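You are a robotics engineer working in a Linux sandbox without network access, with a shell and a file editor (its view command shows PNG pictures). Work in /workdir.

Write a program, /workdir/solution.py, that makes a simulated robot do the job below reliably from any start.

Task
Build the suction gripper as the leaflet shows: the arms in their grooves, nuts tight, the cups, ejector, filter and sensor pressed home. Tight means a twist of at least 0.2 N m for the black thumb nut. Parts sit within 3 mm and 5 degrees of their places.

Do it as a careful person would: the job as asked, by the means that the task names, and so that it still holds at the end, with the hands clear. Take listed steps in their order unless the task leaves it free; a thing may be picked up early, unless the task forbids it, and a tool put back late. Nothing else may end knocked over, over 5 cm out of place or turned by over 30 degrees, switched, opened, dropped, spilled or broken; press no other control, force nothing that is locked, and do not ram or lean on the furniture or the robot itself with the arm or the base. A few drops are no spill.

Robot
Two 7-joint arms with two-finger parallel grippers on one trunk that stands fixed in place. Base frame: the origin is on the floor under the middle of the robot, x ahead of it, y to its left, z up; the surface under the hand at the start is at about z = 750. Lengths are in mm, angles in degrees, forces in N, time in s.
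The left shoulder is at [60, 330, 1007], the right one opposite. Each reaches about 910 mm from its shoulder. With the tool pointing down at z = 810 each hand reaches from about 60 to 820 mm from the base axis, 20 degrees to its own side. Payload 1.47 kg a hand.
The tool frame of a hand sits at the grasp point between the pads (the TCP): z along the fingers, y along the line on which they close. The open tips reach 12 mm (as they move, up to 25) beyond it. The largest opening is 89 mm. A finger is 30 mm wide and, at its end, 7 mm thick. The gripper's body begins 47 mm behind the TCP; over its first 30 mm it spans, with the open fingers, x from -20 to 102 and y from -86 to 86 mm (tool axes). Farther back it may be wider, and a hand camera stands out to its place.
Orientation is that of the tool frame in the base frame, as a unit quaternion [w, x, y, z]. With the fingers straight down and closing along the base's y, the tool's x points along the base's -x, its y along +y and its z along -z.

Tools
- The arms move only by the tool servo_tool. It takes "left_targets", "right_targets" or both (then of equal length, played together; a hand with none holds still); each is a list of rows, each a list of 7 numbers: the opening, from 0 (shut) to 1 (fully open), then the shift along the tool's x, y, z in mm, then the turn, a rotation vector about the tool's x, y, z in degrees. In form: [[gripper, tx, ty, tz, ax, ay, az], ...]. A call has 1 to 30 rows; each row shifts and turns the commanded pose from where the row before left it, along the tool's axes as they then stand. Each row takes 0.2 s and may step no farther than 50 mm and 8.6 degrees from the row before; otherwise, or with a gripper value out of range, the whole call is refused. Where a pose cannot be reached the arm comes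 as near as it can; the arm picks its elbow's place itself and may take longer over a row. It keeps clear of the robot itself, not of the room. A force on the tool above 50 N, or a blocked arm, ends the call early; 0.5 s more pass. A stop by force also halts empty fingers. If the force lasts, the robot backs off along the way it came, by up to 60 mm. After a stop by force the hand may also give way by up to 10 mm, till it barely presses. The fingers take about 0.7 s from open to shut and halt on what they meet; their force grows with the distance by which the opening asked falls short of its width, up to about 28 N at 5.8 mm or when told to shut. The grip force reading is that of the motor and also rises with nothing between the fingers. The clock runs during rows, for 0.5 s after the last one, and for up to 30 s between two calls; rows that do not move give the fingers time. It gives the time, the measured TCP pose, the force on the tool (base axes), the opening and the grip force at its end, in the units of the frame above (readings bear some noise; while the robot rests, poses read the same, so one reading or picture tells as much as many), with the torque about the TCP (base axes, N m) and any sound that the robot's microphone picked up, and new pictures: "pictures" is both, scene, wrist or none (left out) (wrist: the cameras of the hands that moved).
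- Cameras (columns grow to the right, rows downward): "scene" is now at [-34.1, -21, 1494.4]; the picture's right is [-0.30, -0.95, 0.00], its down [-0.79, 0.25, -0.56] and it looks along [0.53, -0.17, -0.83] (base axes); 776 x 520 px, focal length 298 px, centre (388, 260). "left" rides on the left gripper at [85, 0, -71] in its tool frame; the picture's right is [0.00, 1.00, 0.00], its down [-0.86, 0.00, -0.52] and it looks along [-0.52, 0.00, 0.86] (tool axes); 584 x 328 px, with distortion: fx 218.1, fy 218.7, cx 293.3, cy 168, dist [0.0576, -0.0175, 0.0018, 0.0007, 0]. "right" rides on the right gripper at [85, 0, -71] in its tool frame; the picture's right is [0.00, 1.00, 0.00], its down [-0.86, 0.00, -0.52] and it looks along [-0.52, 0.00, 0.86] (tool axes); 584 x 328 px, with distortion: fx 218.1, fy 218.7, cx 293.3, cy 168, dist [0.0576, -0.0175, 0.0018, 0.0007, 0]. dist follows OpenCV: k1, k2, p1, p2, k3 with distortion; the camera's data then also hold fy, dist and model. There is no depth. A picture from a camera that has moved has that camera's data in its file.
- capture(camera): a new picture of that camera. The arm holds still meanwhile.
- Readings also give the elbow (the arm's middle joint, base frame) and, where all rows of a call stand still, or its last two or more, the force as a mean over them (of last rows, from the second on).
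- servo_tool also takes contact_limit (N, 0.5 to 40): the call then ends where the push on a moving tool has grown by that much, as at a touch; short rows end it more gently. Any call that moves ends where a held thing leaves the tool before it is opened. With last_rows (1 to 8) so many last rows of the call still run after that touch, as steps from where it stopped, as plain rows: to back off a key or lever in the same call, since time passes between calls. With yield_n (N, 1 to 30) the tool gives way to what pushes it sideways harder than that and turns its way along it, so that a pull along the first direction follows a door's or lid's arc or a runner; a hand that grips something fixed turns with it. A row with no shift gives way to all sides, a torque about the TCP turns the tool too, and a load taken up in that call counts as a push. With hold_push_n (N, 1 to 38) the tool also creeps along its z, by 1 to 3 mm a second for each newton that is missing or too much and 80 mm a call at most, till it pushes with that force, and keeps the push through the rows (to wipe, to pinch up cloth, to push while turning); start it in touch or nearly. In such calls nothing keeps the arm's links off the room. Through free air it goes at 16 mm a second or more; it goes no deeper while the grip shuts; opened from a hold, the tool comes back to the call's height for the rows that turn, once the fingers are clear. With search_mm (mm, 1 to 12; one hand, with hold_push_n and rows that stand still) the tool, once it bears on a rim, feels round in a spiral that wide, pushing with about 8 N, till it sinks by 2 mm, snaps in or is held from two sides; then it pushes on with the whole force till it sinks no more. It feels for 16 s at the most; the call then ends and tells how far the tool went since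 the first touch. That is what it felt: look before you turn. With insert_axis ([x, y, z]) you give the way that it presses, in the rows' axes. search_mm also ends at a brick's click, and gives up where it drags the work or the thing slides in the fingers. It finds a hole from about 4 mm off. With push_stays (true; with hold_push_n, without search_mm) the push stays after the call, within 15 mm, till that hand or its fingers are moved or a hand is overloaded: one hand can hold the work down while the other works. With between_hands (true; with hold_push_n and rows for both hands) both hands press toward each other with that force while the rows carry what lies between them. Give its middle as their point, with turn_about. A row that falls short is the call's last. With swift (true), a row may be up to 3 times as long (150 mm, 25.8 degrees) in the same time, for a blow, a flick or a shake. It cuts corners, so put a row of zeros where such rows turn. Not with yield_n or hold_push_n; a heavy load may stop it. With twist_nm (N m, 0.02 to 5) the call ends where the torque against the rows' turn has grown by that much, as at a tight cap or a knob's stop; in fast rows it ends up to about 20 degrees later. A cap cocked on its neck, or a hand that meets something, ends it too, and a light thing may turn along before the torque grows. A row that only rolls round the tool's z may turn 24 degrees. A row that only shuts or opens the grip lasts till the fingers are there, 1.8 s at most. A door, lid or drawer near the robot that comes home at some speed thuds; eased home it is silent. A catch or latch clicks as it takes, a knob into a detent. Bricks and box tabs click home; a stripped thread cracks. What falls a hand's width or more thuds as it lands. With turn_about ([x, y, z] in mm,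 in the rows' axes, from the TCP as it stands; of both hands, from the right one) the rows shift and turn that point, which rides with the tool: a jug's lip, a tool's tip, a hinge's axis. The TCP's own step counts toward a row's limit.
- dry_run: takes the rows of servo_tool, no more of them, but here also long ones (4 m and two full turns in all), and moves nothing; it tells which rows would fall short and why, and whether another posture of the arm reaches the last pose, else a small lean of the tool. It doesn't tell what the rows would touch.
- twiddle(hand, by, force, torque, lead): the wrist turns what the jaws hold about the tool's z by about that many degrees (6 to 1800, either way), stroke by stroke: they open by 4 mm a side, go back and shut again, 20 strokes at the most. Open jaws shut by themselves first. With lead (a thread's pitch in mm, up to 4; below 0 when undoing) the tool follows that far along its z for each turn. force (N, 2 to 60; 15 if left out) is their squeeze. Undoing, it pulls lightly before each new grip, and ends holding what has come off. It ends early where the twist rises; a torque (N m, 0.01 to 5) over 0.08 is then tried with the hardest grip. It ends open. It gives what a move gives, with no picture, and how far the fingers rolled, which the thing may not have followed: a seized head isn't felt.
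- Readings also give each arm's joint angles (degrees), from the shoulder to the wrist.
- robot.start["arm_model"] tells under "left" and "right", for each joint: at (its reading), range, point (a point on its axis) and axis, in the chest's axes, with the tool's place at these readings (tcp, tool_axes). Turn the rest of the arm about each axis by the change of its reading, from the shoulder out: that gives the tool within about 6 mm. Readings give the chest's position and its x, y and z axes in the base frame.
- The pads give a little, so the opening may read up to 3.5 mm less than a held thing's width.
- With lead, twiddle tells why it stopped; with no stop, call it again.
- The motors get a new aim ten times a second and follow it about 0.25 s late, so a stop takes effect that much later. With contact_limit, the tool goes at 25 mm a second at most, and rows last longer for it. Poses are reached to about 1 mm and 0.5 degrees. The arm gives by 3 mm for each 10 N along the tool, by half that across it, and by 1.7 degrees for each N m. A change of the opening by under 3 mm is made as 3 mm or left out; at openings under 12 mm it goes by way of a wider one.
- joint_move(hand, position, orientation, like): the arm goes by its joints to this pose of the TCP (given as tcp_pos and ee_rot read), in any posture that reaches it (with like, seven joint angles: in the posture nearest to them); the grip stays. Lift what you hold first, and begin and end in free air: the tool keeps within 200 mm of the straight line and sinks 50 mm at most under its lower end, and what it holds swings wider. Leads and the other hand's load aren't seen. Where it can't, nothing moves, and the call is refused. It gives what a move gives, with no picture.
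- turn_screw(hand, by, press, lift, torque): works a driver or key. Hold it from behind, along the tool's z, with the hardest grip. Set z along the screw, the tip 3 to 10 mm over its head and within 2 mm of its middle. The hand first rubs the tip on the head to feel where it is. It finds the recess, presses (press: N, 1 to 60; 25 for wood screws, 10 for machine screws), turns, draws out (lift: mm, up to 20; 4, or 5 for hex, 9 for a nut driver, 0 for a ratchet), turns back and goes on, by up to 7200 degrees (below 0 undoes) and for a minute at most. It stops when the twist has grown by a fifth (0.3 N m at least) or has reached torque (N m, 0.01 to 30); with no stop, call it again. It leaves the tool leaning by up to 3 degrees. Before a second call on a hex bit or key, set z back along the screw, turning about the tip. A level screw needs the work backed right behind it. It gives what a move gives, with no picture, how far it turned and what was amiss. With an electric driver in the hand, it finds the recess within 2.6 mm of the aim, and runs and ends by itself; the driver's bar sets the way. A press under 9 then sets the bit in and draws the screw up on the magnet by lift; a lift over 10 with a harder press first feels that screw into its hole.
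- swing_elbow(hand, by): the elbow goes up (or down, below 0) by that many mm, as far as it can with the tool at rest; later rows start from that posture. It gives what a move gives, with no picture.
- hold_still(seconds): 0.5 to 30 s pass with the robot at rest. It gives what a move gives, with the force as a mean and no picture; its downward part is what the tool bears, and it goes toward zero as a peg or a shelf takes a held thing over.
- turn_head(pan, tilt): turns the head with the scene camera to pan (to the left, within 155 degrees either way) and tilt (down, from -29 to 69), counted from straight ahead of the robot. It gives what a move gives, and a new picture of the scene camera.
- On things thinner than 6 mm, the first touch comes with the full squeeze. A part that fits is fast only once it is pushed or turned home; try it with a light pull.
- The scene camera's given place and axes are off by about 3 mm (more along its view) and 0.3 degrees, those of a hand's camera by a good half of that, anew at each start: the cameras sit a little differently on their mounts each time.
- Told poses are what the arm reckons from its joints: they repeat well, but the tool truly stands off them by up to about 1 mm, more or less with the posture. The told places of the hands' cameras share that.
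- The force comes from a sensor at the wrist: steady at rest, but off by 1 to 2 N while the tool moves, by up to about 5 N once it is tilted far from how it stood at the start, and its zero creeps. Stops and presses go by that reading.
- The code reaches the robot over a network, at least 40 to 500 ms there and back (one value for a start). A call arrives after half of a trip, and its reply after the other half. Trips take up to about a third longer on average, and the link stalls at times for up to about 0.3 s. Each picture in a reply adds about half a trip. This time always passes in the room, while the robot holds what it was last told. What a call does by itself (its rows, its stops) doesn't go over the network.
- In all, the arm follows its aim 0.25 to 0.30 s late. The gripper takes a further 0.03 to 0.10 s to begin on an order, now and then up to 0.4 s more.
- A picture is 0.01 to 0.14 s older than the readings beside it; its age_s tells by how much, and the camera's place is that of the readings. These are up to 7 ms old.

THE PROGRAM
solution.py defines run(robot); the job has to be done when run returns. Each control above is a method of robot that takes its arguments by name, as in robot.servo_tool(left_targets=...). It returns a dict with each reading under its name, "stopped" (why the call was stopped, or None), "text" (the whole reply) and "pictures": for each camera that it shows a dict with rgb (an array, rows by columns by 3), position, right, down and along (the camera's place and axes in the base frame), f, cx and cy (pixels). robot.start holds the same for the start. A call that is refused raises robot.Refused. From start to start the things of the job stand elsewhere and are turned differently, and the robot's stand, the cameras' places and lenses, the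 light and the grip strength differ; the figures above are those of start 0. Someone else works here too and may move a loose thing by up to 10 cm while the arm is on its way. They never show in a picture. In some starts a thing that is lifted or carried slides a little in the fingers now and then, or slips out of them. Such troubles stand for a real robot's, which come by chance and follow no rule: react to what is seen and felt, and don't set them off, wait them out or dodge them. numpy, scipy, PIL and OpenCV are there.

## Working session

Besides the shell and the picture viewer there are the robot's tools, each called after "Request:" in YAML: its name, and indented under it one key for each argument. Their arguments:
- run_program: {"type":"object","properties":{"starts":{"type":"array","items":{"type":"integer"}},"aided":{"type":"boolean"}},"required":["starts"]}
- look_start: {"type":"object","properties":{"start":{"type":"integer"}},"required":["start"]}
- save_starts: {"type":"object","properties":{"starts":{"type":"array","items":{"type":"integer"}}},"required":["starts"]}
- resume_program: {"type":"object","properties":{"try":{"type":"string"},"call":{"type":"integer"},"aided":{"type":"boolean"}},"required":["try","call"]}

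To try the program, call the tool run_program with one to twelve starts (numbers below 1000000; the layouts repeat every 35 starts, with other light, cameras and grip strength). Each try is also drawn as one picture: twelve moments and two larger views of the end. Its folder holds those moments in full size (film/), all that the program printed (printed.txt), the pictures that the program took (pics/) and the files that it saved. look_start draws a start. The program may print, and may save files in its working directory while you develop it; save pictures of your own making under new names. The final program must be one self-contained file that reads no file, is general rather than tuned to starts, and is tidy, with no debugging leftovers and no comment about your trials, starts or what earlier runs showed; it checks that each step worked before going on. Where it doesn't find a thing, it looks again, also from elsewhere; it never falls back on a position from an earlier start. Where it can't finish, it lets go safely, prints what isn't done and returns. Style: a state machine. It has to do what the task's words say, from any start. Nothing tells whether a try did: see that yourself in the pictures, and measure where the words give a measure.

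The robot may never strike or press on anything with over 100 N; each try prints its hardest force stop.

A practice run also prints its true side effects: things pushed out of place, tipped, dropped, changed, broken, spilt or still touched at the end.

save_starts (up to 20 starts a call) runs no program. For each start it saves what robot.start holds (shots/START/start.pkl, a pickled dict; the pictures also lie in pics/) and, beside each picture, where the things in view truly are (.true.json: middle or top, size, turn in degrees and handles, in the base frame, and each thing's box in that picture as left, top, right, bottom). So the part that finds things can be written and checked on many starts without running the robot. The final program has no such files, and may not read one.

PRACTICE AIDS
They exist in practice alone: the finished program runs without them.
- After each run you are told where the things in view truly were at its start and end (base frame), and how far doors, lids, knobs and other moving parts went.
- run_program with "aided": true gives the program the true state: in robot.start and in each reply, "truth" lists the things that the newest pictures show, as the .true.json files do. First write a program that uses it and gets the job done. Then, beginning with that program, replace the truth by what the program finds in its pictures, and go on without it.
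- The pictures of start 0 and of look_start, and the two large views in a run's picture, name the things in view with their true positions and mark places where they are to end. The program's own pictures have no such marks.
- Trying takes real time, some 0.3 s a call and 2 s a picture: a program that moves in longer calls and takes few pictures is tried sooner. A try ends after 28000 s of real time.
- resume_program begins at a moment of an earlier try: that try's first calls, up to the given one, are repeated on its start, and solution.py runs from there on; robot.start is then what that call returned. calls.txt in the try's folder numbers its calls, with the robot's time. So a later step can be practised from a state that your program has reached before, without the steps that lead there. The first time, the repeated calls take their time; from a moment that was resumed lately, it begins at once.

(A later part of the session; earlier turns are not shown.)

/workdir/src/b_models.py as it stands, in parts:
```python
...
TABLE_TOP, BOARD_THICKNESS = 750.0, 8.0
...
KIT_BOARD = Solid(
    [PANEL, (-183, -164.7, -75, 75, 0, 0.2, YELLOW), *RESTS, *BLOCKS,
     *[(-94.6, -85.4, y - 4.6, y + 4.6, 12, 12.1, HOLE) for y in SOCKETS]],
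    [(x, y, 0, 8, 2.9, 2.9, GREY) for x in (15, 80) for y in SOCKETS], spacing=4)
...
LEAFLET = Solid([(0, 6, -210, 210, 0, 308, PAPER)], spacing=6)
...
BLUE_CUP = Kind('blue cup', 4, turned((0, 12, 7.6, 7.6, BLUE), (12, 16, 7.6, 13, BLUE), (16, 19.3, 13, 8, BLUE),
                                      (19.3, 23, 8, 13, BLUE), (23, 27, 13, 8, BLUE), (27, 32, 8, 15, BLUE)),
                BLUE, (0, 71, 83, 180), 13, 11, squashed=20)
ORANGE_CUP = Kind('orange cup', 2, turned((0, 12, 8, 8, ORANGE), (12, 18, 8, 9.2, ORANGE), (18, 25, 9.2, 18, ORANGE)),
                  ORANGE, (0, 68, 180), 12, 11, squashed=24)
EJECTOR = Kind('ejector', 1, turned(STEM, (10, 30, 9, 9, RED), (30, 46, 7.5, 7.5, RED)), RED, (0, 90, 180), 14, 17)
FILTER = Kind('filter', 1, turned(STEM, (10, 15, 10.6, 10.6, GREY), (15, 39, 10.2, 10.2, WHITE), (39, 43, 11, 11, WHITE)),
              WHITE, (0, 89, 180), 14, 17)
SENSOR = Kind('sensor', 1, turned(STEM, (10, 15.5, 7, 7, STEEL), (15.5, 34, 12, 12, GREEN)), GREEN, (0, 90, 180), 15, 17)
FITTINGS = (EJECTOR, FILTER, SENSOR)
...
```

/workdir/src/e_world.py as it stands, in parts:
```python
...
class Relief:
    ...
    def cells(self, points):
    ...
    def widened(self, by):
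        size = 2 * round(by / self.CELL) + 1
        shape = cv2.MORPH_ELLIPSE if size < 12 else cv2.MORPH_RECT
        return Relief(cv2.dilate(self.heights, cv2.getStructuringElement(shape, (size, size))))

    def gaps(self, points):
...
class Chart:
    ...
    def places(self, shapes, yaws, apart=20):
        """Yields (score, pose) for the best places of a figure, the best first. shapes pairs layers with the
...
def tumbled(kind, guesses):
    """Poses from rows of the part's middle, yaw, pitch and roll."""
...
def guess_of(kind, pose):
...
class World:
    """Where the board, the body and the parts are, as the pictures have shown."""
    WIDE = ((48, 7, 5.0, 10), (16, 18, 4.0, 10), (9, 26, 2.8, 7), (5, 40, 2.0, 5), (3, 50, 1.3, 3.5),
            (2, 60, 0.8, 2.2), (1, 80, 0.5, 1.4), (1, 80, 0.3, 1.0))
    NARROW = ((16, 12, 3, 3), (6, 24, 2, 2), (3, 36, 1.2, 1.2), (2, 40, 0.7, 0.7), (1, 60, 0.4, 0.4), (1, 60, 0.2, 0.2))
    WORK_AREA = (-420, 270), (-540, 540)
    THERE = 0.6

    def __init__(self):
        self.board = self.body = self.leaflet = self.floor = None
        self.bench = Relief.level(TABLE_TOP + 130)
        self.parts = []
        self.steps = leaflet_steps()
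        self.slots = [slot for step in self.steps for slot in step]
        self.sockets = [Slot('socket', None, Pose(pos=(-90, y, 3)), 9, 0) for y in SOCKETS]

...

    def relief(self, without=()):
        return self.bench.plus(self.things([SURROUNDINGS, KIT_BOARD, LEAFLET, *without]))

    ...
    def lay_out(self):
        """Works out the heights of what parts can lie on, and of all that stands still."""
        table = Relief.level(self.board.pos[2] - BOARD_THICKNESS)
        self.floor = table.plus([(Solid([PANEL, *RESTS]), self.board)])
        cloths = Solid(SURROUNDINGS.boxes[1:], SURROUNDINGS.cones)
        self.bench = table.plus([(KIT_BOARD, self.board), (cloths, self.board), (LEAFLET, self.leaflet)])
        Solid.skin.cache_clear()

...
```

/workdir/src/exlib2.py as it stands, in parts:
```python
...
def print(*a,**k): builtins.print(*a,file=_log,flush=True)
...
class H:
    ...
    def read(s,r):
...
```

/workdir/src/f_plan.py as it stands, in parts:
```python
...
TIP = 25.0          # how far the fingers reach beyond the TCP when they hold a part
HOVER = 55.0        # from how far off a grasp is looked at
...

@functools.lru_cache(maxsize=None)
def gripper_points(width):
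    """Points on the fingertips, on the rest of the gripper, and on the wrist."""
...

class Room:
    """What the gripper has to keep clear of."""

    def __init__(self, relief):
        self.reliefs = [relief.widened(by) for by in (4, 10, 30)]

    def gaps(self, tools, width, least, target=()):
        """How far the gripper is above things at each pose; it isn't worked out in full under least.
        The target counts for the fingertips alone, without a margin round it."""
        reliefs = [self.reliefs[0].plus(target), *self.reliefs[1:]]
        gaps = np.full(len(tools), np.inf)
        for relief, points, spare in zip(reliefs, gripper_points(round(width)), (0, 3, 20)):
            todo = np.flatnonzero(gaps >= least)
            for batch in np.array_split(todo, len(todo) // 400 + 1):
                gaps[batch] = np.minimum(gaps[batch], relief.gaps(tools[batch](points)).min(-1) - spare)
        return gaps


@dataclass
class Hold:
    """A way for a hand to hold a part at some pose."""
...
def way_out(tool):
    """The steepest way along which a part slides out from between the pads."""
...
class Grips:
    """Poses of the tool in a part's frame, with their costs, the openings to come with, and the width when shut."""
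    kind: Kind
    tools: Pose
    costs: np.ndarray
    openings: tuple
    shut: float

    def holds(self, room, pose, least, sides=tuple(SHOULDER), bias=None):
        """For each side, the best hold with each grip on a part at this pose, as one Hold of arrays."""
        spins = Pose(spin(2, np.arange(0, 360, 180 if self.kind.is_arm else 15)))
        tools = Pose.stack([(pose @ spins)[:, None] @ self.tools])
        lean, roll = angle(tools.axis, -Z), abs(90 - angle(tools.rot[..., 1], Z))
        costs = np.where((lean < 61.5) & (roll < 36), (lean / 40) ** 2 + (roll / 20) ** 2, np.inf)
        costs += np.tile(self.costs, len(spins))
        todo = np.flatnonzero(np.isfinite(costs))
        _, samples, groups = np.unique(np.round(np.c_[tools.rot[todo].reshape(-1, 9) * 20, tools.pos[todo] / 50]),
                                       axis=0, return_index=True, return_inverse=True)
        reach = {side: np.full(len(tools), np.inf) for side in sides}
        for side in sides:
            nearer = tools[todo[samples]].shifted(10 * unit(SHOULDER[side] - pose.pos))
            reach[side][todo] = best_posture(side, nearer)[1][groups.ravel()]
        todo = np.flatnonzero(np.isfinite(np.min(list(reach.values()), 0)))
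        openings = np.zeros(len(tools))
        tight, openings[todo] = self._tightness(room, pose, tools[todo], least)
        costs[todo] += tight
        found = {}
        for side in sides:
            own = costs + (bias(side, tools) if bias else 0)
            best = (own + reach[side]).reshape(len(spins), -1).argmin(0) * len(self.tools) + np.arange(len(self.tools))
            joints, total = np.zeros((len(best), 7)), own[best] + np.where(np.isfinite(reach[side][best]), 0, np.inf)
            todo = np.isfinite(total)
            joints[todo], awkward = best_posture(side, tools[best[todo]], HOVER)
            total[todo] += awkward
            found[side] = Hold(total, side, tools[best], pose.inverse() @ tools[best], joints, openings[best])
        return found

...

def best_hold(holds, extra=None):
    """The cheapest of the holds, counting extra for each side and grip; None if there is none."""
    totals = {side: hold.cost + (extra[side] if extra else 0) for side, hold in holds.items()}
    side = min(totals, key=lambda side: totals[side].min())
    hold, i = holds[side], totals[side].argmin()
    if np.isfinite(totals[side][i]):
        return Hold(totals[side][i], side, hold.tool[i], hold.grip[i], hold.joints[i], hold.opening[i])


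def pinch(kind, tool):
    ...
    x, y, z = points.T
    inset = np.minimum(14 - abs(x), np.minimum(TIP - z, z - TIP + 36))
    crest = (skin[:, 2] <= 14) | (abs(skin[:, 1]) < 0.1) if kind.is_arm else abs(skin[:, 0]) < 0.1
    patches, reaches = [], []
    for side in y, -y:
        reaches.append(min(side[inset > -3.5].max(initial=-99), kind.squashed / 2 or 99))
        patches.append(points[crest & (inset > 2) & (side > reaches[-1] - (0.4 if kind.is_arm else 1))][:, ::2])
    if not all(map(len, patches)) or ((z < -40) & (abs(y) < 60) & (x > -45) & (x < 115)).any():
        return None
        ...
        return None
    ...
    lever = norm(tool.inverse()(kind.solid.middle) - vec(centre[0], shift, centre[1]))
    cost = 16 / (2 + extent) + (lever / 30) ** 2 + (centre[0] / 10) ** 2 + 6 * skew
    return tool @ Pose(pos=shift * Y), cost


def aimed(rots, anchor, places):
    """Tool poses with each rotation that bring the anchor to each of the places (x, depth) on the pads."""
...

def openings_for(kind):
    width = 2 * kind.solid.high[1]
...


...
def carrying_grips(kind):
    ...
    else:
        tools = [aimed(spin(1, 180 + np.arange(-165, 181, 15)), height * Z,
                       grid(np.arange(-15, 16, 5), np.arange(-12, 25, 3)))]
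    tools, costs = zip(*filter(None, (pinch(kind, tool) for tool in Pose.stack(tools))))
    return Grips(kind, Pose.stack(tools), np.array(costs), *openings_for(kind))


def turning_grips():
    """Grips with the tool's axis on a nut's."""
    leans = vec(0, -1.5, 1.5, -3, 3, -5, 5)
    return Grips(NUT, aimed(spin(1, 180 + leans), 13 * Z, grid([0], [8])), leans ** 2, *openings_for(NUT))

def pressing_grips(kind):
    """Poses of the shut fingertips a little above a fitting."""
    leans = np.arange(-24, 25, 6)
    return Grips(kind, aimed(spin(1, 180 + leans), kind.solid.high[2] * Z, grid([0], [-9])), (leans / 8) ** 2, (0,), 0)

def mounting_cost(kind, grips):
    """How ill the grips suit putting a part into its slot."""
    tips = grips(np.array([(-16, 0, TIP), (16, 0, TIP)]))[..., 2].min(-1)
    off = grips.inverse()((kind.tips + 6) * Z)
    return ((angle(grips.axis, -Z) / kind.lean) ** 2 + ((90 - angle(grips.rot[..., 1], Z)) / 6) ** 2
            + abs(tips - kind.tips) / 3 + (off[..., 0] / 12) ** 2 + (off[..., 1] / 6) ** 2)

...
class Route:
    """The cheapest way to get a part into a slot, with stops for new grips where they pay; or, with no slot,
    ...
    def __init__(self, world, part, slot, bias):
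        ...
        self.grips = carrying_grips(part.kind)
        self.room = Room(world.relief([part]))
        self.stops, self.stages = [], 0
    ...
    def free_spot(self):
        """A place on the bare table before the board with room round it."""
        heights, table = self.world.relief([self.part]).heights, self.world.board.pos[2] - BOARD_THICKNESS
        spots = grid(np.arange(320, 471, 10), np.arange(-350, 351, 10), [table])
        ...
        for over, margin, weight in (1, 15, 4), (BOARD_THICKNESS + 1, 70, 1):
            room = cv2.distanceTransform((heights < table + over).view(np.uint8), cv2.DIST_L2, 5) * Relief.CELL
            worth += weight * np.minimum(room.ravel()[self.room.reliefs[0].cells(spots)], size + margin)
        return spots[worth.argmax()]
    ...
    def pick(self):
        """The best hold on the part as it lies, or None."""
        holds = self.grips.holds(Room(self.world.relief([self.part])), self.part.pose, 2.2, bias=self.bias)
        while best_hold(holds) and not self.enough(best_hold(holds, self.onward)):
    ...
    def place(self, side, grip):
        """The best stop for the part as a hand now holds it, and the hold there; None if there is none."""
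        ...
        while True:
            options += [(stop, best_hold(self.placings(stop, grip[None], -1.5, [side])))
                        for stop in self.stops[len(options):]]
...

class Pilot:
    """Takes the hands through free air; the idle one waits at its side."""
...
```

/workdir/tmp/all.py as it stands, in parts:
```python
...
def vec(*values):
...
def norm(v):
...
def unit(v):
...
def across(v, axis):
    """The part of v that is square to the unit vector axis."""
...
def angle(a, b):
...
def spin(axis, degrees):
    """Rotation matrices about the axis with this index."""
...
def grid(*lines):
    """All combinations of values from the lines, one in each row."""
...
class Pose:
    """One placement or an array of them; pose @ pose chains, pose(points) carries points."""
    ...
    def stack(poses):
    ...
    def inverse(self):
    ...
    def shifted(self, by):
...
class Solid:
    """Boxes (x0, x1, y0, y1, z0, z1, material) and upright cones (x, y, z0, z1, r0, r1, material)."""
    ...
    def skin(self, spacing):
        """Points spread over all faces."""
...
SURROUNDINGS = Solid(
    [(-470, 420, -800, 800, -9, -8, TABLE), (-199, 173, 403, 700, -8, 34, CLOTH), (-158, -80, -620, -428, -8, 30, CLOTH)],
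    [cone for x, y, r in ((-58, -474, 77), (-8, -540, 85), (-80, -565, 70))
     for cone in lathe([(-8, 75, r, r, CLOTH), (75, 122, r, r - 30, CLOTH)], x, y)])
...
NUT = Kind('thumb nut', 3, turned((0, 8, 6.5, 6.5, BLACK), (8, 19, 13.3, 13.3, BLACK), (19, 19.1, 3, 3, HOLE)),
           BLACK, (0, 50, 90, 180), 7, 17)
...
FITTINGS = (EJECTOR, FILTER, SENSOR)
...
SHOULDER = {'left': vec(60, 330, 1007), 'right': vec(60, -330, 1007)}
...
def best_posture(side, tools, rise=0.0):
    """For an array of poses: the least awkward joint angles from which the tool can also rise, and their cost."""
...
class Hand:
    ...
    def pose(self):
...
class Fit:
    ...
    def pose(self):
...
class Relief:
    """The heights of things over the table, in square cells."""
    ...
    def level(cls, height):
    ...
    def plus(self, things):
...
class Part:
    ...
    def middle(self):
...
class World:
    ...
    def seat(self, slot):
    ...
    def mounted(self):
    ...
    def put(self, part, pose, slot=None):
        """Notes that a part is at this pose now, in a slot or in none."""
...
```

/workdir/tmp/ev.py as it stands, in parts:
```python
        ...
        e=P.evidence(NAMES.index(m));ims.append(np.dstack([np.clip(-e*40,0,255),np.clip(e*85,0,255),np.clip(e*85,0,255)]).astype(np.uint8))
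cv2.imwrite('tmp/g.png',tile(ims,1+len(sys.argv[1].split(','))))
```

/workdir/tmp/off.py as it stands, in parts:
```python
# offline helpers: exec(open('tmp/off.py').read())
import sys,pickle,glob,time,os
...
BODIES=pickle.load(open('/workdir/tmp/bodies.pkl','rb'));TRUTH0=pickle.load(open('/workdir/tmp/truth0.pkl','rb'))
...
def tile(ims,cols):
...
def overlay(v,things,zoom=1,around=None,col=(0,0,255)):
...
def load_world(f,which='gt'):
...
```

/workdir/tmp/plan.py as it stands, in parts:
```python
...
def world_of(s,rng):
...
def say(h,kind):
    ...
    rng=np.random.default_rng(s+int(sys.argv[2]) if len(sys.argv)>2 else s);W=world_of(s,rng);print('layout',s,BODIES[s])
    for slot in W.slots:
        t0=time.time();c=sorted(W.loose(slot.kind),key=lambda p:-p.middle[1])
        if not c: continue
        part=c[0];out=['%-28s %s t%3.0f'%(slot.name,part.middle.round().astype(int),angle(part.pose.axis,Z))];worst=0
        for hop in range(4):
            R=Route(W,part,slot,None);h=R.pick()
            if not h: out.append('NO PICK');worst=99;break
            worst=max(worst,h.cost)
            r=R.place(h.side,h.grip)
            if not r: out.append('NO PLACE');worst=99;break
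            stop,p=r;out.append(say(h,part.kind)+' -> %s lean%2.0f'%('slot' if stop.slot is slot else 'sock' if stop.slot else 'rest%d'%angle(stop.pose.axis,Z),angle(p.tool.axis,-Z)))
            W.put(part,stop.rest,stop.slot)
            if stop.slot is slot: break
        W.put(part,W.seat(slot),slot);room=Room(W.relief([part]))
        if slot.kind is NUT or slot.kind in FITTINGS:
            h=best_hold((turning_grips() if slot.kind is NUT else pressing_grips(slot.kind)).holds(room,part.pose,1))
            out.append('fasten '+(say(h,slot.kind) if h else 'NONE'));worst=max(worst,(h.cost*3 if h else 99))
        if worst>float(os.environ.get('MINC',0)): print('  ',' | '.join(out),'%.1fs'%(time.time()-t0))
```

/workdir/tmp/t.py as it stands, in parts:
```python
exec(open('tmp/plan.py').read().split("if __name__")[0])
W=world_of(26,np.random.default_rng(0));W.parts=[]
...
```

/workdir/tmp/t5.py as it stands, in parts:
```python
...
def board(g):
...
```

```bash
cd /workdir && df -h . | tail -1 && python - <<'E'
s=open('src/f_plan.py').read()
s=s.replace("""    tips = grips(np.array([(-16, 0, TIP), (16, 0, TIP)]))[..., 2].min(-1)
    off =""","""    tips = grips(TIP * Z)[..., 2]
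    off =""")
s=s.replace("inset = np.minimum(14 - abs(x)","inset = np.minimum(15 - abs(x)")
s=s.replace('''class Pilot:''','''def will_be_shadowed(world, part):
    """Whether the part will be hard to get at once those before it are mounted."""
    last = max(number for number, slot in enumerate(world.slots) if slot.kind is part.kind)
    ghosts = [(slot.kind.solid, world.seat(slot)) for slot in world.slots[:last] if not slot.part]
    if min((norm(across(pose(solid.skin(5)) - part.middle, Z)).min() for solid, pose in ghosts), default=999) > 110:
        return False
    relief = world.relief(world.loose())
    now, later = (best_hold(carrying_grips(part.kind).holds(Room(relief.plus(things)), part.pose, 3))
                  for things in ([], ghosts))
    return bool(now) and (not later or later.cost > now.cost + 5)


def lies_on(upper, lower):
    def overhang(one, other):
        points = one.pose(one.kind.solid.skin(3))
        gaps = Relief.level(0).plus([other.thing]).gaps(points)
        return ((gaps > -1) & (gaps < 60)).sum()

    return norm(upper.middle - lower.middle) < 180 and overhang(upper, lower) > max(10, overhang(lower, upper))


def errands(world, slot):
    """Yields what may be done next toward filling a slot, the most fitting first: (part, the slot) to mount
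    a part, or (part, None) to put one aside."""
    loose = sorted(world.loose(), key=lambda part: -part.middle[1])
    for part in loose:
        part.stays_free = part.stays_free or not will_be_shadowed(world, part)
        if not part.stays_free:
            yield part, slot if part.kind is slot.kind else None
    wanted = [part for part in loose if part.kind is slot.kind]
    for part in wanted:
        burdens = [other for other in loose if other is not part and lies_on(other, part)]
        for other in burdens:
            yield other, slot if other.kind is slot.kind else None
        yield part, slot
    for part in wanted:
        distances = {other: norm(other.pose(other.kind.solid.skin(5)) - part.middle).min() for other in loose}
        yield from ((other, None) for other in sorted(loose, key=distances.get) if distances[other] < 90)


class Pilot:''')
open('src/f_plan.py','w').write(s)
s=open('tmp/plan.py').read()
s=s[:s.index("    for slot in W.slots:")]+'''    for slot in W.slots:
        if not W.loose(slot.kind): continue
        t0=time.time();out=['%-28s'%slot.name];worst=0
        for hop in range(6):
            for part,goal in errands(W,slot):
                R=Route(W,part,goal,None);h=R.pick()
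                if h: break
                out.append('(none %s)'%part.middle.round())
            if not h: out.append('NO PICK');worst=99;W.put(W.loose(slot.kind)[0],W.seat(slot),slot);break
            worst=max(worst,h.cost+(0 if goal else 50))
            r=R.place(h.side,h.grip)
            if not r: out.append('NO PLACE');worst=99;W.put(W.loose(slot.kind)[0],W.seat(slot),slot);break
            stop,p=r;out.append(('' if goal else 'ASIDE '+part.kind.name)+' %s t%d '%(part.middle.round().astype(int),angle(part.pose.axis,Z))+say(h,part.kind)+' -> %s %2.0f'%('slot' if stop.slot is slot else 'sock' if stop.slot else 'rest%d'%angle(stop.pose.axis,Z),angle(p.tool.axis,-Z)))
            W.put(part,stop.rest,stop.slot)
            if stop.slot is slot: break
        part=slot.part;room=Room(W.relief([part]))
        if slot.kind is NUT or slot.kind in FITTINGS:
            h=best_hold((turning_grips() if slot.kind is NUT else pressing_grips(slot.kind)).holds(room,part.pose,1))
            out.append('F '+('%s%.0f'%(h.side[0],angle(h.tool.axis,-Z)) if h else 'NONE'));worst=max(worst,(h.cost*2 if h else 99))
        if worst>float(os.environ.get('MINC',0)): print('  ',' |'.join(out),'%.0fs'%(time.time()-t0),flush=True)
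'''
open('tmp/plan.py','w').write(s)
E
(MINC=21 python tmp/plan.py 'range(0,9)' > tmp/p1.txt 2>&1 &  MINC=21 python tmp/plan.py 'range(9,18)' > tmp/p2.txt 2>&1; wait; cat tmp/p1.txt tmp/p2.txt | sed 's/  */ /g')
```

```text
/dev/vda        252G  2.1G   80G   3% /
blue cup 1512; orange cup 1220; ejector 1538; sensor 1494; long arm 1298; short arm 1275; thumb nut 1360; filter 1625; [494, 696, 20] 3.361602544784546
layout 0 [ 640. -170.]
 left arm |ASIDE blue cup [742 -78 774] t0 r lean15 a 15 op52 c 8.7 -> rest0 15 |ASIDE blue cup [ 752 -263 774] t0 r lean30 a 30 op52 c 8.6 -> rest0 30 | [655 150 788] t0 l lean15 a 15 op42 c 6.0 -> slot 15 4s
 right arm | [707 -22 768] t90 l lean45 a 45 op42 c23.2 -> rest11 33 | [320 200 772] t0 r lean 0 a 0 op42 c 1.9 -> slot 0 3s
 ejector | [ 589 -384 767] t90 r lean 0 a 90 op40 c35.7 -> rest90 0 | [400 0 759] t90 l lean60 a 30 op40 c23.5 -> slot 30 |F r0 9s
 filter | [ 479 -318 769] t90 r lean15 a105 op44 c32.7 -> rest89 16 | [400 0 761] t89 r lean59 a 30 op44 c19.1 -> slot 30 |F r0 7s
layout 1 [ 640. -120.]
 left arm |ASIDE blue cup [ 769 -157 774] t0 r lean30 a 30 op52 c 8.7 -> rest0 30 |ASIDE ejector [ 578 -311 767] t90 r lean30 a 60 op40 c17.2 -> rest90 30 | [717 237 780] t0 l lean 0 a 0 op42 c11.9 -> slot 0 11s
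 near cup of the middle arm |(none [ 577. -505. 762.]) |(none [ 577. -505. 762.]) |NO PICK 0s
 ejector | [ 320 -200 759] t90 l lean 0 a 90 op40 c35.2 -> rest90 0 | [400 0 759] t90 r lean60 a 30 op40 c23.7 -> slot 30 |F r0 9s
 filter | [ 423 -264 761] t90 r lean45 a 45 op32 c32.0 -> sock 45 | [ 550 -382 782] t0 r lean 0 a 0 op44 c 1.2 -> slot 0 |F r0 5s
 sensor | [ 502 -256 770] t90 l lean15 a 90 op46 c32.0 -> rest90 0 | [410 0 762] t90 r lean60 a 30 op46 c17.8 -> slot 30 |F r0 7s
layout 2 [ 640. -170.]
 ejector | [ 751 -389 767] t90 r lean 0 a 90 op40 c34.1 -> rest90 0 | [400 0 759] t90 l lean60 a 30 op40 c23.2 -> slot 30 |F r0 9s
 filter | [ 495 -378 769] t90 r lean 0 a 90 op44 c30.2 -> rest89 1 | [400 0 761] t89 l lean59 a 30 op44 c19.4 -> slot 30 |F r0 6s
layout 3 [640. -20.]
 left arm |ASIDE blue cup [750 79 774] t0 l lean15 a 15 op52 c 7.1 -> rest0 15 |ASIDE ejector [543 -32 767] t90 r lean45 a 45 op28 c25.9 -> sock 45 | [655 300 788] t0 l lean 0 a 0 op42 c 1.9 -> slot 0 5s
 sensor | [511 -74 770] t90 l lean15 a 90 op46 c30.7 -> rest90 0 | [410 0 762] t90 r lean60 a 30 op46 c17.8 -> slot 30 |F r0 6s
layout 4 [ 640. -120.]
 left arm |ASIDE blue cup [750 -77 774] t0 r lean15 a 15 op52 c 9.0 -> rest0 15 | [655 200 788] t0 l lean 0 a 0 op30 c 4.5 -> slot 0 4s
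 near cup of the middle arm |(none [ 644. -502. 762.]) |(none [ 644. -502. 762.]) |NO PICK 0s
 ejector |(none [ 607. -288. 767.]) |(none [ 607. -288. 767.]) |ASIDE sensor [ 528 -245 770] t90 r lean60 a 30 op46 c21.1 -> sock 30 |(none [ 607. -288. 767.]) |(none [ 607. -288. 767.]) |NO PICK |F r0 2s
layout 5 [640. -70.]
 left arm |ASIDE ejector [536 43 767] t90 r lean15 a 75 op40 c12.4 -> rest90 15 |ASIDE blue cup [753 18 774] t0 l lean15 a 15 op52 c 7.1 -> rest0 15 | [642 274 788] t0 l lean 0 a 0 op42 c 1.9 -> slot 0 7s
 far cup of the right arm | [ 823 -357 766] t180 r lean45 a135 op52 c38.2 -> rest95 40 | [390 20 763] t83 r lean38 a 45 op52 c17.0 -> rest0 45 | [390 20 766] t0 r lean 0 a 0 op52 c 1.2 -> slot 0 7s
 ejector | [ 390 -320 759] t90 r lean15 a 75 op40 c37.3 -> rest90 15 | [390 20 759] t90 r lean60 a 30 op40 c23.5 -> slot 30 |F l6 7s
layout 6 [ 690. -170.]
 left arm |ASIDE blue cup [ 839 -136 766] t0 r lean30 a 30 op52 c10.2 -> rest0 30 |ASIDE blue cup [ 796 -233 774] t0 r lean15 a 15 op52 c 8.2 -> rest0 15 |ASIDE ejector [ 642 -333 767] t90 r lean45 a 45 op40 c23.5 -> sock 45 | [728 154 788] t0 l lean15 a 15 op42 c 5.9 -> slot 15 6s
 filter | [ 462 -196 761] t90 r lean 0 a 90 op44 c30.0 -> rest89 1 | [420 0 761] t89 l lean59 a 30 op44 c19.1 -> slot 30 |F r0 6s
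 sensor | [ 432 -389 762] t90 r lean45 a 45 op46 c29.8 -> sock 45 | [ 600 -494 778] t0 r lean 0 a 0 op46 c 1.0 -> slot 0 |F r0 3s
layout 7 [640. -70.]
 left arm |ASIDE blue cup [757 35 774] t0 l lean15 a 15 op52 c 7.1 -> rest0 15 |ASIDE sensor [ 529 -117 770] t90 l lean 0 a 90 op46 c10.2 -> rest90 0 | [669 299 780] t0 l lean 0 a 0 op30 c14.3 -> slot 0 8s
 ejector | [ 590 -277 767] t90 r lean 0 a 90 op28 c38.7 -> rest90 0 | [400 0 759] t90 r lean60 a 30 op40 c23.7 -> slot 30 |F l6 7s
layout 8 [ 640. -120.]
 left arm |ASIDE blue cup [ 792 -222 766] t0 r lean15 a 15 op52 c 8.3 -> rest0 15 | [655 200 788] t0 l lean 0 a 0 op42 c 2.0 -> slot 0 3s
 far cup of the left arm | [ 816 -130 771] t156 r lean27 a150 op40 c43.8 -> rest95 56 | [400 0 763] t83 l lean53 a 30 op52 c18.4 -> slot 30 6s
 ejector | [ 752 -309 767] t90 r lean 0 a 90 op28 c37.9 -> rest90 0 | [400 0 759] t90 l lean60 a 30 op40 c23.2 -> slot 30 |F r0 10s
 filter | [ 499 -266 769] t90 l lean15 a105 op44 c32.7 -> rest89 16 | [400 0 761] t89 r lean59 a 30 op44 c19.1 -> slot 30 |F r0 8s
 sensor | [ 493 -362 770] t90 r lean60 a 30 op46 c23.2 -> slot 30 |F r0 4s
blue cup 1512; orange cup 1220; ejector 1538; sensor 1494; long arm 1298; short arm 1275; thumb nut 1360; filter 1625; [494, 696, 20] 3.3559484481811523
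layout 9 [ 640. -120.]
 left arm |ASIDE blue cup [756 -67 774] t0 r lean15 a 15 op52 c 8.2 -> rest0 15 | [625 156 788] t0 l lean 0 a 0 op42 c 2.3 -> slot 0 5s
 ejector |(none [ 805. -107. 759.]) |(none [ 805. -107. 759.]) |NO PICK |F r0 0s
 filter |(none [ 495. -509. 761.]) |(none [ 495. -509. 761.]) |ASIDE sensor [ 429 -454 767] t180 r lean45 a135 op46 c19.8 -> rest102 33 |(none [ 495. -509. 761.]) |(none [ 495. -509. 761.]) |NO PICK |F r0 5s
 sensor | [ 410 -300 762] t90 r lean60 a 30 op46 c22.5 -> slot 30 |F r0 3s
layout 10 [640. -70.]
 left arm |ASIDE ejector [ 551 -128 767] t90 l lean 0 a 90 op28 c14.7 -> rest90 0 | [723 297 780] t0 l lean15 a 15 op30 c 8.3 -> slot 15 8s
 ejector | [ 360 -270 759] t90 l lean60 a 30 op40 c23.2 -> slot 30 |F l6 3s
 filter | [ 394 -377 761] t90 r lean60 a 30 op44 c21.1 -> slot 30 |F r0 4s
 sensor | [ 474 -221 770] t90 l lean 0 a 90 op46 c29.6 -> rest90 0 | [410 0 762] t90 r lean60 a 30 op46 c17.8 -> slot 30 |F r0 7s
layout 11 [ 640. -120.]
 left arm |ASIDE ejector [ 759 -220 767] t90 r lean 0 a 90 op40 c12.8 -> rest90 15 |(none [635. 273. 773.]) | [767 3 780] t0 l lean30 a 30 op42 c18.9 -> slot 30 6s
 right arm |(none [635. 273. 773.]) |(none [635. 273. 773.]) |NO PICK 0s
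 left nut | [433 32 763] t90 l lean15 a105 op49 c26.3 -> rest90 15 | [400 40 763] t90 r lean60 a 30 op49 c13.6 -> slot 30 |F l0 5s
 ejector | [ 390 -270 759] t90 l lean60 a 30 op40 c22.4 -> slot 30 |F r0 3s
 filter | [ 484 -417 769] t90 r lean 0 a 90 op44 c30.3 -> rest89 1 | [400 0 761] t89 l lean59 a 30 op44 c19.3 -> slot 30 |F r0 8s
layout 12 [640. -20.]
 left arm |ASIDE blue cup [739 -60 774] t0 r lean15 a 15 op52 c 8.6 -> rest0 15 |ASIDE blue cup [ 784 -126 766] t0 r lean15 a 15 op52 c 8.6 -> rest0 15 | [655 300 788] t0 l lean 0 a 0 op42 c 1.9 -> slot 0 6s
 left nut | [435 298 763] t90 r lean15 a 90 op49 c27.7 -> rest90 0 | [310 75 760] t0 l lean 0 a 0 op49 c 2.6 -> slot 0 |F l0 5s
 far cup of the right arm | [ 821 -340 766] t180 r lean45 a135 op52 c38.4 -> rest95 40 | [400 0 763] t83 l lean38 a 45 op52 c19.3 -> rest0 45 | [400 0 766] t0 r lean 0 a 0 op52 c 3.5 -> slot 0 7s
 ejector |(none [ 579. -194. 767.]) |(none [ 579. -194. 767.]) |ASIDE sensor [ 505 -180 770] t90 l lean15 a105 op46 c12.0 -> rest90 15 |(none [ 579. -194. 767.]) |(none [ 579. -194. 767.]) |NO PICK |F l6 5s
 filter |(none [ 479. -421. 761.]) |(none [ 479. -421. 761.]) |NO PICK |F l0 0s
layout 13 [640. -70.]
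 left arm |ASIDE blue cup [745 -27 774] t0 l lean15 a 15 op52 c 8.0 -> rest0 15 | [655 250 788] t0 l lean 0 a 0 op42 c 1.9 -> slot 0 5s
 right arm |ASIDE short arm [662 150 787] t54 l lean39 a 15 op42 c 9.7 -> rest0 15 | [655 126 788] t0 l lean 0 a 0 op42 c15.7 -> rest0 0 | [330 10 772] t0 r lean 0 a 0 op42 c 2.1 -> slot 0 4s
 far cup of the middle arm | [ 782 -382 762] t69 r lean21 a 90 op58 c24.9 -> rest68 22 | [400 0 762] t68 r lean53 a 15 op58 c11.1 -> rest0 15 | [400 0 762] t0 r lean 0 a 0 op58 c 3.3 -> slot 0 6s
 ejector | [ 598 -297 767] t90 r lean45 a 45 op40 c29.5 -> sock 45 | [ 550 -394 784] t0 r lean 0 a 0 op40 c 1.8 -> slot 0 |F l6 3s
 filter | [ 474 -146 769] t90 r lean60 a 30 op44 c21.5 -> slot 30 |F r0 3s
 sensor | [ 534 -289 770] t90 r lean30 a 60 op46 c33.0 -> rest90 30 | [410 0 762] t90 r lean60 a 30 op46 c17.8 -> slot 30 |F r0 5s
layout 14 [ 640. -120.]
 left nut | [434 19 763] t90 r lean47 a 45 op49 c29.0 -> slot 45 |F l0 1s
 ejector | [ 736 -329 767] t90 r lean 0 a 90 op40 c35.1 -> rest90 0 | [400 0 759] t90 l lean60 a 30 op40 c23.2 -> slot 30 |F r0 7s
 filter | [ 361 -416 761] t90 r lean15 a 75 op44 c32.3 -> rest89 14 | [400 0 761] t89 l lean59 a 30 op44 c19.3 -> slot 30 |F r0 7s
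layout 15 [ 640. -120.]
 left arm | [761 -32 780] t0 l lean30 a 30 op42 c21.1 -> rest0 30 |ASIDE blue cup [ 787 -182 766] t0 r lean15 a 15 op52 c 8.3 -> rest0 15 | [626 228 788] t0 l lean 0 a 0 op42 c 1.9 -> slot 0 6s
 near cup of the right arm | [ 825 -430 766] t180 r lean45 a135 op52 c37.7 -> rest95 40 | [400 0 763] t83 r lean53 a 30 op52 c16.7 -> slot 30 5s
 ejector | [ 766 -334 767] t90 r lean 0 a 90 op40 c35.1 -> rest90 0 | [400 0 759] t90 l lean60 a 30 op40 c23.2 -> slot 30 |F r0 8s
 filter | [ 386 -156 761] t90 r lean60 a 30 op44 c21.6 -> slot 30 |F r0 3s
 sensor |(none [ 529. -361. 770.]) |(none [ 529. -361. 770.]) |NO PICK |F r0 0s
layout 16 [ 640. -120.]
 left arm |ASIDE blue cup [540 -13 774] t0 l lean 0 a 0 op52 c 6.8 -> rest0 0 | [785 -31 772] t0 r lean30 a 30 op42 c17.5 -> rest0 30 | [655 200 788] t0 l lean 0 a 0 op42 c 2.0 -> slot 0 6s
 middle nut | [434 64 763] t90 r lean15 a 90 op49 c27.0 -> rest90 0 | [410 0 763] t90 r lean60 a 30 op49 c14.1 -> slot 30 |F r0 5s
 near cup of the right arm | [ 682 -546 766] t180 r lean30 a150 op52 c38.5 -> rest95 56 | [400 0 763] t83 r lean53 a 30 op52 c16.9 -> slot 30 6s
 ejector |(none [ 801. -316. 759.]) |(none [ 801. -316. 759.]) |NO PICK |F r0 0s
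 sensor | [ 411 -225 762] t90 l lean 0 a 90 op46 c29.6 -> rest90 0 | [410 0 762] t90 r lean60 a 30 op46 c17.8 -> slot 30 |F r0 6s
layout 17 [ 640. -120.]
 left arm |ASIDE blue cup [793 -23 766] t0 l lean30 a 30 op52 c 8.4 -> rest0 30 |ASIDE ejector [ 733 -226 767] t90 r lean 0 a 90 op40 c14.8 -> rest90 15 | [655 200 788] t0 l lean 0 a 0 op30 c 4.5 -> slot 0 8s
 ejector | [ 320 -240 759] t90 l lean60 a 30 op40 c23.4 -> slot 30 |F r0 3s
 sensor | [ 428 -207 762] t90 l lean15 a 90 op46 c31.9 -> rest90 0 | [410 0 762] t90 r lean60 a 30 op46 c18.2 -> slot 30 |F r0 8s
```

```bash
cd /workdir && cat > tmp/t.py <<'E'
exec(open('tmp/off.py').read())
ims=[]
for f in sorted(glob.glob('runs/011_start*/shots.pkl')):
    s,H,V,W=load_world(f,'found');S=[v for v in V if v.tag=='s']
    v=S[7];im=overlay(v,[(Solid(SURROUNDINGS.boxes[2:],SURROUNDINGS.cones,spacing=5),W.board)],1)
    cv2.putText(im,str(s%35),(5,20),0,.7,(0,255,255),2);ims.append(im)
cv2.imwrite('tmp/g.png',tile(ims,3))
for s in range(35): print(s,[(np.array(t['centre'])-[*BODIES[s],758]).astype(int).tolist()+t['size']+[t['yaw']] for t in TRUTH0[s] if 'shirt' in t['name'] and t['centre'][1]<0]) if s%3==0 else 0
E
python tmp/t.py
```

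```text
0 []
3 []Traceback (most recent call last):
  File "/workdir/tmp/t.py", line 8, in <module>
    for s in range(35): print(s,[(np.array(t['centre'])-[*BODIES[s],758]).astype(int).tolist()+t['size']+[t['yaw']] for t in TRUTH0[s] if 'shirt' in t['name'] and t['centre'][1]<0]) if s%3==0 else 0
                                                                                               ~^^^^^^^^
KeyError: 'size'
```

View /workdir/tmp/g.png

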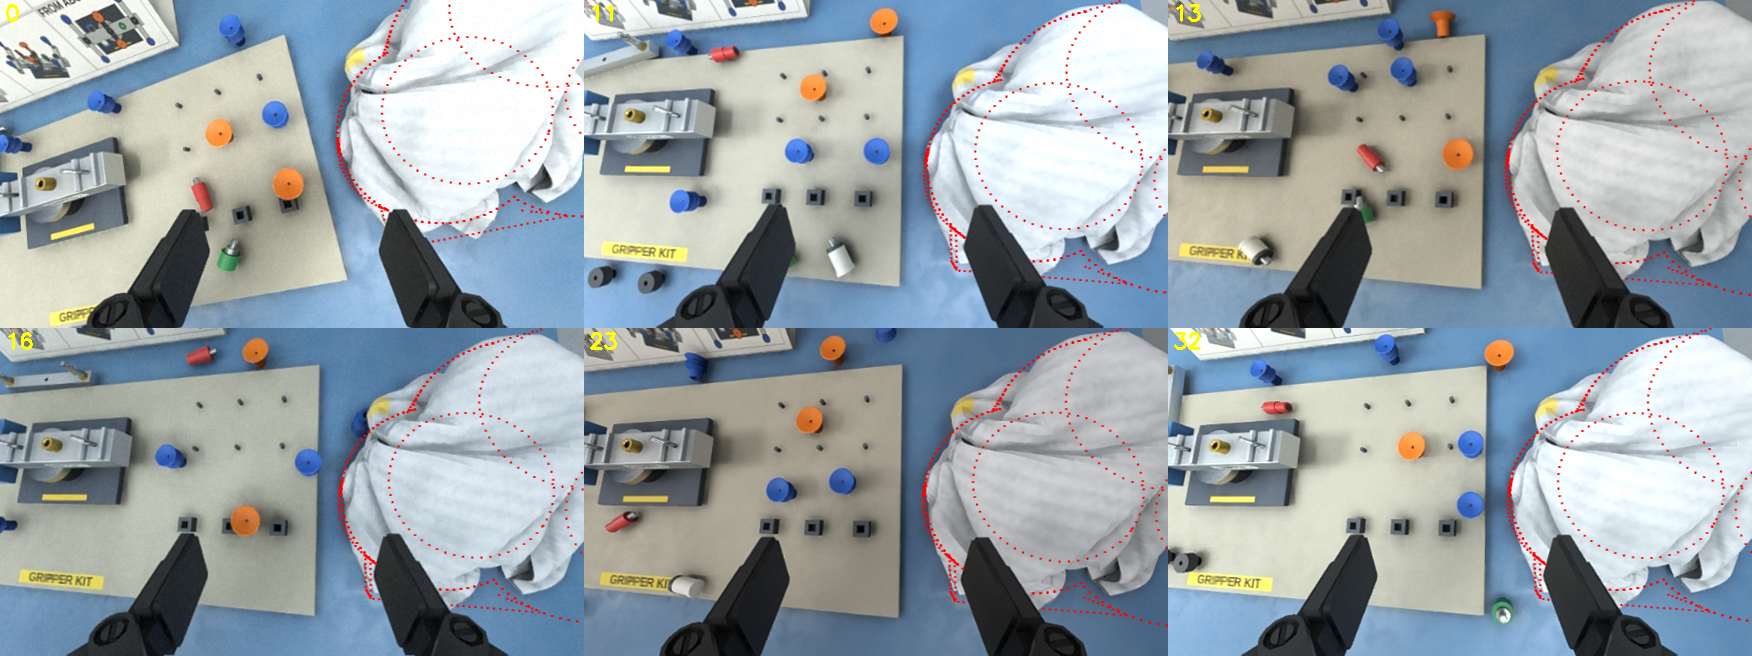

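```bash
cd /workdir && python - <<'E'
s=open('src/f_plan.py').read()
old=s[s.index('class Room:'):s.index('@dataclass\nclass Hold')]
new='''class Room:
    """What the gripper has to keep clear of: with a margin or, snugly, with hardly any and brushing the cloth."""

    def __init__(self, world, without, more=()):
        self.reliefs = {snug: [world.relief(without, snug).plus(more).widened(by) for by in margins]
                        for snug, margins in ((False, (4, 10, 30)), (True, (2, 6, 26)))}

    def gaps(self, tools, width, snug, least, target=()):
        """How far the gripper is above things at each pose; it isn't worked out in full under least.
        The target counts for the fingertips alone, without a margin round it."""
        reliefs = [self.reliefs[snug][0].plus(target), *self.reliefs[snug][1:]]
        gaps = np.full(len(tools), np.inf)
        for relief, points, spare in zip(reliefs, gripper_points(round(width)), (0, 3, 20)):
            todo = np.flatnonzero(gaps >= least)
            for batch in np.array_split(todo, len(todo) // 400 + 1):
                gaps[batch] = np.minimum(gaps[batch], relief.gaps(tools[batch](points)).min(-1) - spare)
        return gaps


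'''
s=s.replace(old,new)
old=s[s.index('    def holds(self'):s.index('def best_hold')]
new='''    def spun(self, pose):
        """The poses that look like this one, as the part is alike all round or from both ends."""
        spins = np.arange(0, 360, 180 if self.kind.is_arm else 15)
        if not self.kind.is_arm and 50 < angle(pose.axis, Z) < 130:
            pose = tumbled(self.kind, guess_of(self.kind, pose))
            spins = grid((0, 180), (0, -6, 6, -13, 13, -22, 22, -32, 32)).sum(1)
        return pose @ Pose(spin(2, spins))

    def holds(self, room, pose, least, sides=tuple(SHOULDER), bias=None):
        """For each side, the best hold with each grip on a part at this pose, as one Hold of arrays.
        least is the gap that the fingers should keep over things."""
        tools = Pose.stack([self.spun(pose)[:, None] @ self.tools])
        lean, roll = angle(tools.axis, -Z), abs(90 - angle(tools.rot[..., 1], Z))
        costs = np.where((lean < 61.5) & (roll < 36), (lean / 40) ** 2 + (roll / 15) ** 2, np.inf)
        costs += np.resize(self.costs, len(tools))
        todo = np.flatnonzero(np.isfinite(costs))
        _, samples, groups = np.unique(np.round(np.c_[tools.rot[todo].reshape(-1, 9) * 20, tools.pos[todo] / 50]),
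                                       axis=0, return_index=True, return_inverse=True)
        reach = {side: np.full(len(tools), np.inf) for side in sides}
        for side in sides:
            nearer = tools[todo[samples]].shifted(5 * unit(SHOULDER[side] - pose.pos))
            reach[side][todo] = best_posture(side, nearer, HOVER)[1][groups.ravel()]
        todo = np.flatnonzero(np.isfinite(np.min(list(reach.values()), 0)))
        openings = np.zeros(len(tools))
        tight, openings[todo] = self._tightness(room, pose, tools[todo], least)
        costs[todo] += tight
        found, count = {}, len(self.tools)
        for side in sides:
            own = np.where(np.isfinite(reach[side]), costs, np.inf) + (bias(side, tools) if bias else 0)
            best = (own + reach[side]).reshape(-1, count).argmin(0) * count + np.arange(count)
            joints, total, todo = np.zeros((count, 7)), own[best], np.isfinite(own[best])
            joints[todo], awkward = best_posture(side, tools[best[todo]], HOVER)
            total[todo] += awkward
            found[side] = Hold(total, side, tools[best], self.tools, joints, openings[best])
        return found

    def _tightness(self, room, pose, tools, least):
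        """The cost of how near to things the gripper comes at each pose, and the opening to come with."""
        costs, openings = np.full(len(tools), np.inf), np.zeros(len(tools))
        target, out, floor = [(self.kind.solid, pose)], way_out(tools), least - 1.7
        shut = room.gaps(tools, self.shut, True, floor)
        for more, snug, dearer in (22, False, 0), (11, False, 2.5), (7, True, 7):
            opening = self.span and self.span + more
            todo = np.flatnonzero((shut >= floor) & (costs > dearer))
            gaps = np.minimum(shut[todo], room.gaps(tools[todo], opening, snug, floor, target))
            for off in 15, 45:
                swept = (out[todo, 2] < 0.99) & (gaps >= floor)
                on_way = tools[todo[swept]].shifted(off * out[todo[swept]])
                gaps[swept] = np.minimum(gaps[swept], room.gaps(on_way, opening, snug, floor, target))
            cost = dearer + 0.4 * np.maximum(least + 2.5 - gaps, 0) + 2.5 * np.maximum(least - gaps, 0)
            better = (gaps >= floor) & (cost < costs[todo])
            costs[todo[better]], openings[todo[better]] = cost[better], opening
        return costs, openings


'''
s=s.replace(old,new)
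s=s.replace('''    """Poses of the tool in a part's frame, with their costs, the openings to come with, and the width when shut."""
    kind: Kind
    tools: Pose
    costs: np.ndarray
    openings: tuple
    shut: float
''','''    """Poses of the tool in a part's frame, with their costs. The jaws open round the part unless they press on it."""
    kind: Kind
    tools: Pose
    costs: np.ndarray
    pressing: bool = False

    @property
    def span(self):
        return 0 if self.pressing else 2 * self.kind.solid.high[1]

    @property
    def shut(self):
        return self.kind.squashed or self.span
''')
old=s[s.index('def openings_for'):s.index('@functools.lru_cache(maxsize=None)\ndef carrying_grips')]
s=s.replace(old,'')
s=s.replace(', *openings_for(kind))',')').replace(', *openings_for(NUT))',')').replace("(leans / 8) ** 2, (0,), 0)","(leans / 8) ** 2, pressing=True)")
s=s.replace("""        tools = [aimed(spin(1, 180 + np.arange(-165, 181, 15)), height * Z,
                       grid(np.arange(-15, 16, 5), np.arange(-12, 25, 3)))]""","""        places = grid(np.arange(-15, 16, 5), np.arange(-12, 22, 3))
        places[:, 1] += places[:, 0] / 5 % 3
        tools = [aimed(spin(1, 180 + np.arange(-165, 181, 15)), height * Z, places)]""")
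s=s.replace("""        patches.append(points[crest & (inset > 2) & (side > reaches[-1] - (0.4 if kind.is_arm else 1))][:, ::2])
""","""        touching = crest & (inset > 2) & (side > reaches[-1] - (0.4 if kind.is_arm else 1))
        patches.append(points[touching][:, ::2])
        depth = min(depth, inset[touching].max(initial=0))
""").replace("patches, reaches = [], []","patches, reaches, depth = [], [], np.inf").replace("if not all(map(len, patches)) or","if not depth or")
s=s.replace("cost = 16 / (2 + extent) + (lever","cost = 10 / (2 + extent) + 8 / depth + (lever")
s=s.replace("+ abs(tips - kind.tips) / 3 +","+ ((tips - kind.tips) / 6) ** 2 +")
s=s.replace("self.room = Room(world.relief([part]))","self.room = Room(world, [part])").replace("Room(self.world.relief([self.part]))","Room(self.world, [self.part])")
s=s.replace("""    relief = world.relief(world.loose())
    now, later = (best_hold(carrying_grips(part.kind).holds(Room(relief.plus(things)), part.pose, 3))""","""    now, later = (best_hold(carrying_grips(part.kind).holds(Room(world, world.loose(), things), part.pose, 2.2))""")
s=s.replace("""        heights, table = self.world.relief([self.part]).heights, self.world.board.pos[2] - BOARD_THICKNESS""","""        relief, table = self.world.relief([self.part]), self.world.board.pos[2] - BOARD_THICKNESS""").replace("(heights < table + over)","(relief.heights < table + over)").replace("self.room.reliefs[0].cells(spots)","relief.cells(spots)")
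s=s.replace("grip[None], -1.5, [side]","grip[None], 0, [side]")
open('src/f_plan.py','w').write(s)
s=open('src/e_world.py').read()
s=s.replace("""        size = 2 * round(by / self.CELL) + 1
        shape = cv2.MORPH_ELLIPSE if size < 12 else cv2.MORPH_RECT
        return Relief(cv2.dilate(self.heights, cv2.getStructuringElement(shape, (size, size))))
""","""        size = 2 * round(abs(by) / self.CELL) + 1
        shape = cv2.getStructuringElement(cv2.MORPH_ELLIPSE if size < 22 else cv2.MORPH_RECT, (size, size))
        return Relief((cv2.dilate if by > 0 else cv2.erode)(self.heights, shape))
""")
s=s.replace("""    def relief(self, without=()):
        return self.bench.plus(""","""    def relief(self, without=(), firm=False):
        return (self.firm_bench if firm else self.bench).plus(""")
s=s.replace("""        cloths = Solid(SURROUNDINGS.boxes[1:], SURROUNDINGS.cones)
        self.bench = table.plus([(KIT_BOARD, self.board), (cloths, self.board), (LEAFLET, self.leaflet)])
""","""        cloths = table.plus([(Solid(SURROUNDINGS.boxes[1:], SURROUNDINGS.cones), self.board)])
        self.bench, self.firm_bench = (relief.plus([(KIT_BOARD, self.board), (LEAFLET, self.leaflet)])
                                       for relief in (cloths, cloths.widened(-18)))
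""").replace('''"""Works out the heights of what parts can lie on, and of all that stands still."""''','''"""Works out the heights of what parts can lie on, of all that stands still, and of that without the cloth's fringe."""''')
s=s.replace("self.bench = Relief.level(TABLE_TOP + 130)","self.bench = self.firm_bench = Relief.level(TABLE_TOP + 130)")
s=s.replace("NARROW = ((16, 12, 3, 3),","NARROW = ((999, 1, 0, 0), (12, 16, 3, 3),")
open('src/e_world.py','w').write(s)
s=open('src/b_models.py').read()
s=s.replace("180), 14, 17)","180), 14, 20)").replace("180), 15, 17)","180), 15, 20)")
open('src/b_models.py','w').write(s)
s=open('tmp/plan.py').read()
s=s.replace("Room(W.relief([part]))","Room(W,[part])")
open('tmp/plan.py','w').write(s)
E
python - <<'E'
import re
s=open('/workdir/tmp/t.py','w')
s.write('''exec(open('tmp/plan.py').read().split("if __name__")[0])
W=world_of(26,np.random.default_rng(0));W.parts=[]
for k in (EJECTOR,FILTER,SENSOR,BLUE_CUP,ORANGE_CUP,NUT):
    G=carrying_grips(k);tilt=max(r for r in k.rests if r<180)
    p=tumbled(k,vec(400,0,770,90,tilt,0));p=p.shifted((750-p(k.solid.skin(1.5))[:,2].min())*Z);t0=time.time()
    H=G.holds(Room(W,[]),p,2.2)['left'];M=mounting_cost(k,G.tools);a=angle(G.tools.axis,-Z).round()
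    tips=G.tools(TIP*Z)[...,2];off=G.tools.inverse()((k.tips+6)*Z);print(len(a),time.time()-t0)
    for al in (15,30,45,60):
        i=np.argsort(np.where(a==al,H.cost+M,np.inf))[:1]
        for j in i:
            if a[j]==al and np.isfinite(H.cost[j]): print(k.name,al,'hold %.1f carry %.1f mount %.1f tips %.1f'%(H.cost[j],G.costs[j],M[j],tips[j]),'anchor',off[j],'gap %.1f'%(H.tool[j](np.array([(-16, 0, TIP), (16, 0, TIP)]))[:,2].min()-750),H.joints[j].round())
''')
E
python tmp/t.py
```

```text
1424 0.24263668060302734
ejector 30 hold 12.8 carry 5.0 mount 2.9 tips 14.1 anchor [-10.   0.  24.] gap 3.3 [  24.   21.   -0.  140.  102.   54. -158.]
ejector 45 hold 9.3 carry 4.1 mount 5.5 tips 17.2 anchor [-5.  0. 26.] gap 1.9 [  32.   16.   -0.  139.   94.   37. -143.]
ejector 60 hold 6.3 carry 4.2 mount 9.2 tips 15.2 anchor [ 5.  0. 24.] gap 2.6 [ 40.  15.  -0. 137.  72.  24.  64.]
1501 0.27106213569641113
filter 30 hold 11.3 carry 3.9 mount 3.1 tips 11.5 anchor [-10.   0.  21.] gap 3.6 [  25.   21.   -0.  139.  102.   53. -157.]
filter 45 hold 7.4 carry 4.4 mount 5.5 tips 17.2 anchor [-5.  0. 26.] gap 3.9 [  33.   15.   -0.  139.   92.   36. -141.]
filter 60 hold 5.4 carry 3.4 mount 9.2 tips 14.7 anchor [-5.  0. 23.] gap 3.7 [  41.   14.   -0.  137.   69.   23. -113.]
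1374 0.2824885845184326
sensor 30 hold 10.7 carry 4.2 mount 3.1 tips 12.5 anchor [-10.   0.  21.] gap 4.8 [  22.   22.   -0.  138.   96.   56. -150.]
sensor 45 hold 6.8 carry 3.0 mount 5.3 tips 16.1 anchor [-5.  0. 23.] gap 2.8 [  32.   15.   -0.  139.   93.   37. -143.]
sensor 60 hold 4.5 carry 2.6 mount 9.2 tips 14.7 anchor [ 5.  0. 21.] gap 3.0 [ 40.  14.  -0. 138.  72.  24.  64.]
1394 0.2887246608734131
blue cup 30 hold 7.4 carry 3.0 mount 8.1 tips 17.4 anchor [-5.  0. 26.] gap 5.2 [  25.   18.   -0.  138.   93.   48. -143.]
blue cup 45 hold 4.6 carry 2.6 mount 16.9 tips 12.6 anchor [ 5.  0. 21.] gap 3.4 [ 36.  15.  -0. 138.  85.  30.  48.]
blue cup 60 hold 3.5 carry 2.4 mount 29.9 tips 12.7 anchor [ 5.  0. 21.] gap 5.3 [ 42.  14.  -0. 137.  54.  21.  82.]
1135 0.246795654296875
orange cup 15 hold 7.6 carry 2.7 mount 2.2 tips 14.8 anchor [-5.  0. 23.] gap 4.2 [  26.   18.   -0.  139.   95.   47. -144.]
orange cup 30 hold 4.5 carry 2.9 mount 7.6 tips 12.0 anchor [ 5.  0. 21.] gap 4.2 [ 36.  14.  -0. 138.  85.  30.  48.]
orange cup 45 hold 3.6 carry 2.4 mount 17.2 tips 15.9 anchor [-0.  0. 22.] gap 5.1 [ 41.  13.  -0. 138.  54.  21.  81.]
orange cup 60 hold 2.9 carry 2.4 mount 30.0 tips 15.0 anchor [ 0.  0. 19.] gap 6.0 [ 42.  15.  -0. 134.  13.  26. -60.]
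1253 0.25136637687683105
thumb nut 30 hold 10.1 carry 4.1 mount 4.0 tips 4.5 anchor [-10.   0.  21.] gap 6.1 [  22.   22.   -0.  138.   96.   56. -150.]
thumb nut 45 hold 6.3 carry 3.1 mount 7.2 tips 8.1 anchor [-5.  0. 23.] gap 4.1 [  32.   15.   -0.  139.   93.   37. -142.]
thumb nut 60 hold 3.9 carry 2.5 mount 12.6 tips 6.7 anchor [ 5.  0. 21.] gap 4.3 [ 40.  14.  -0. 138.  71.  24.  64.]
```

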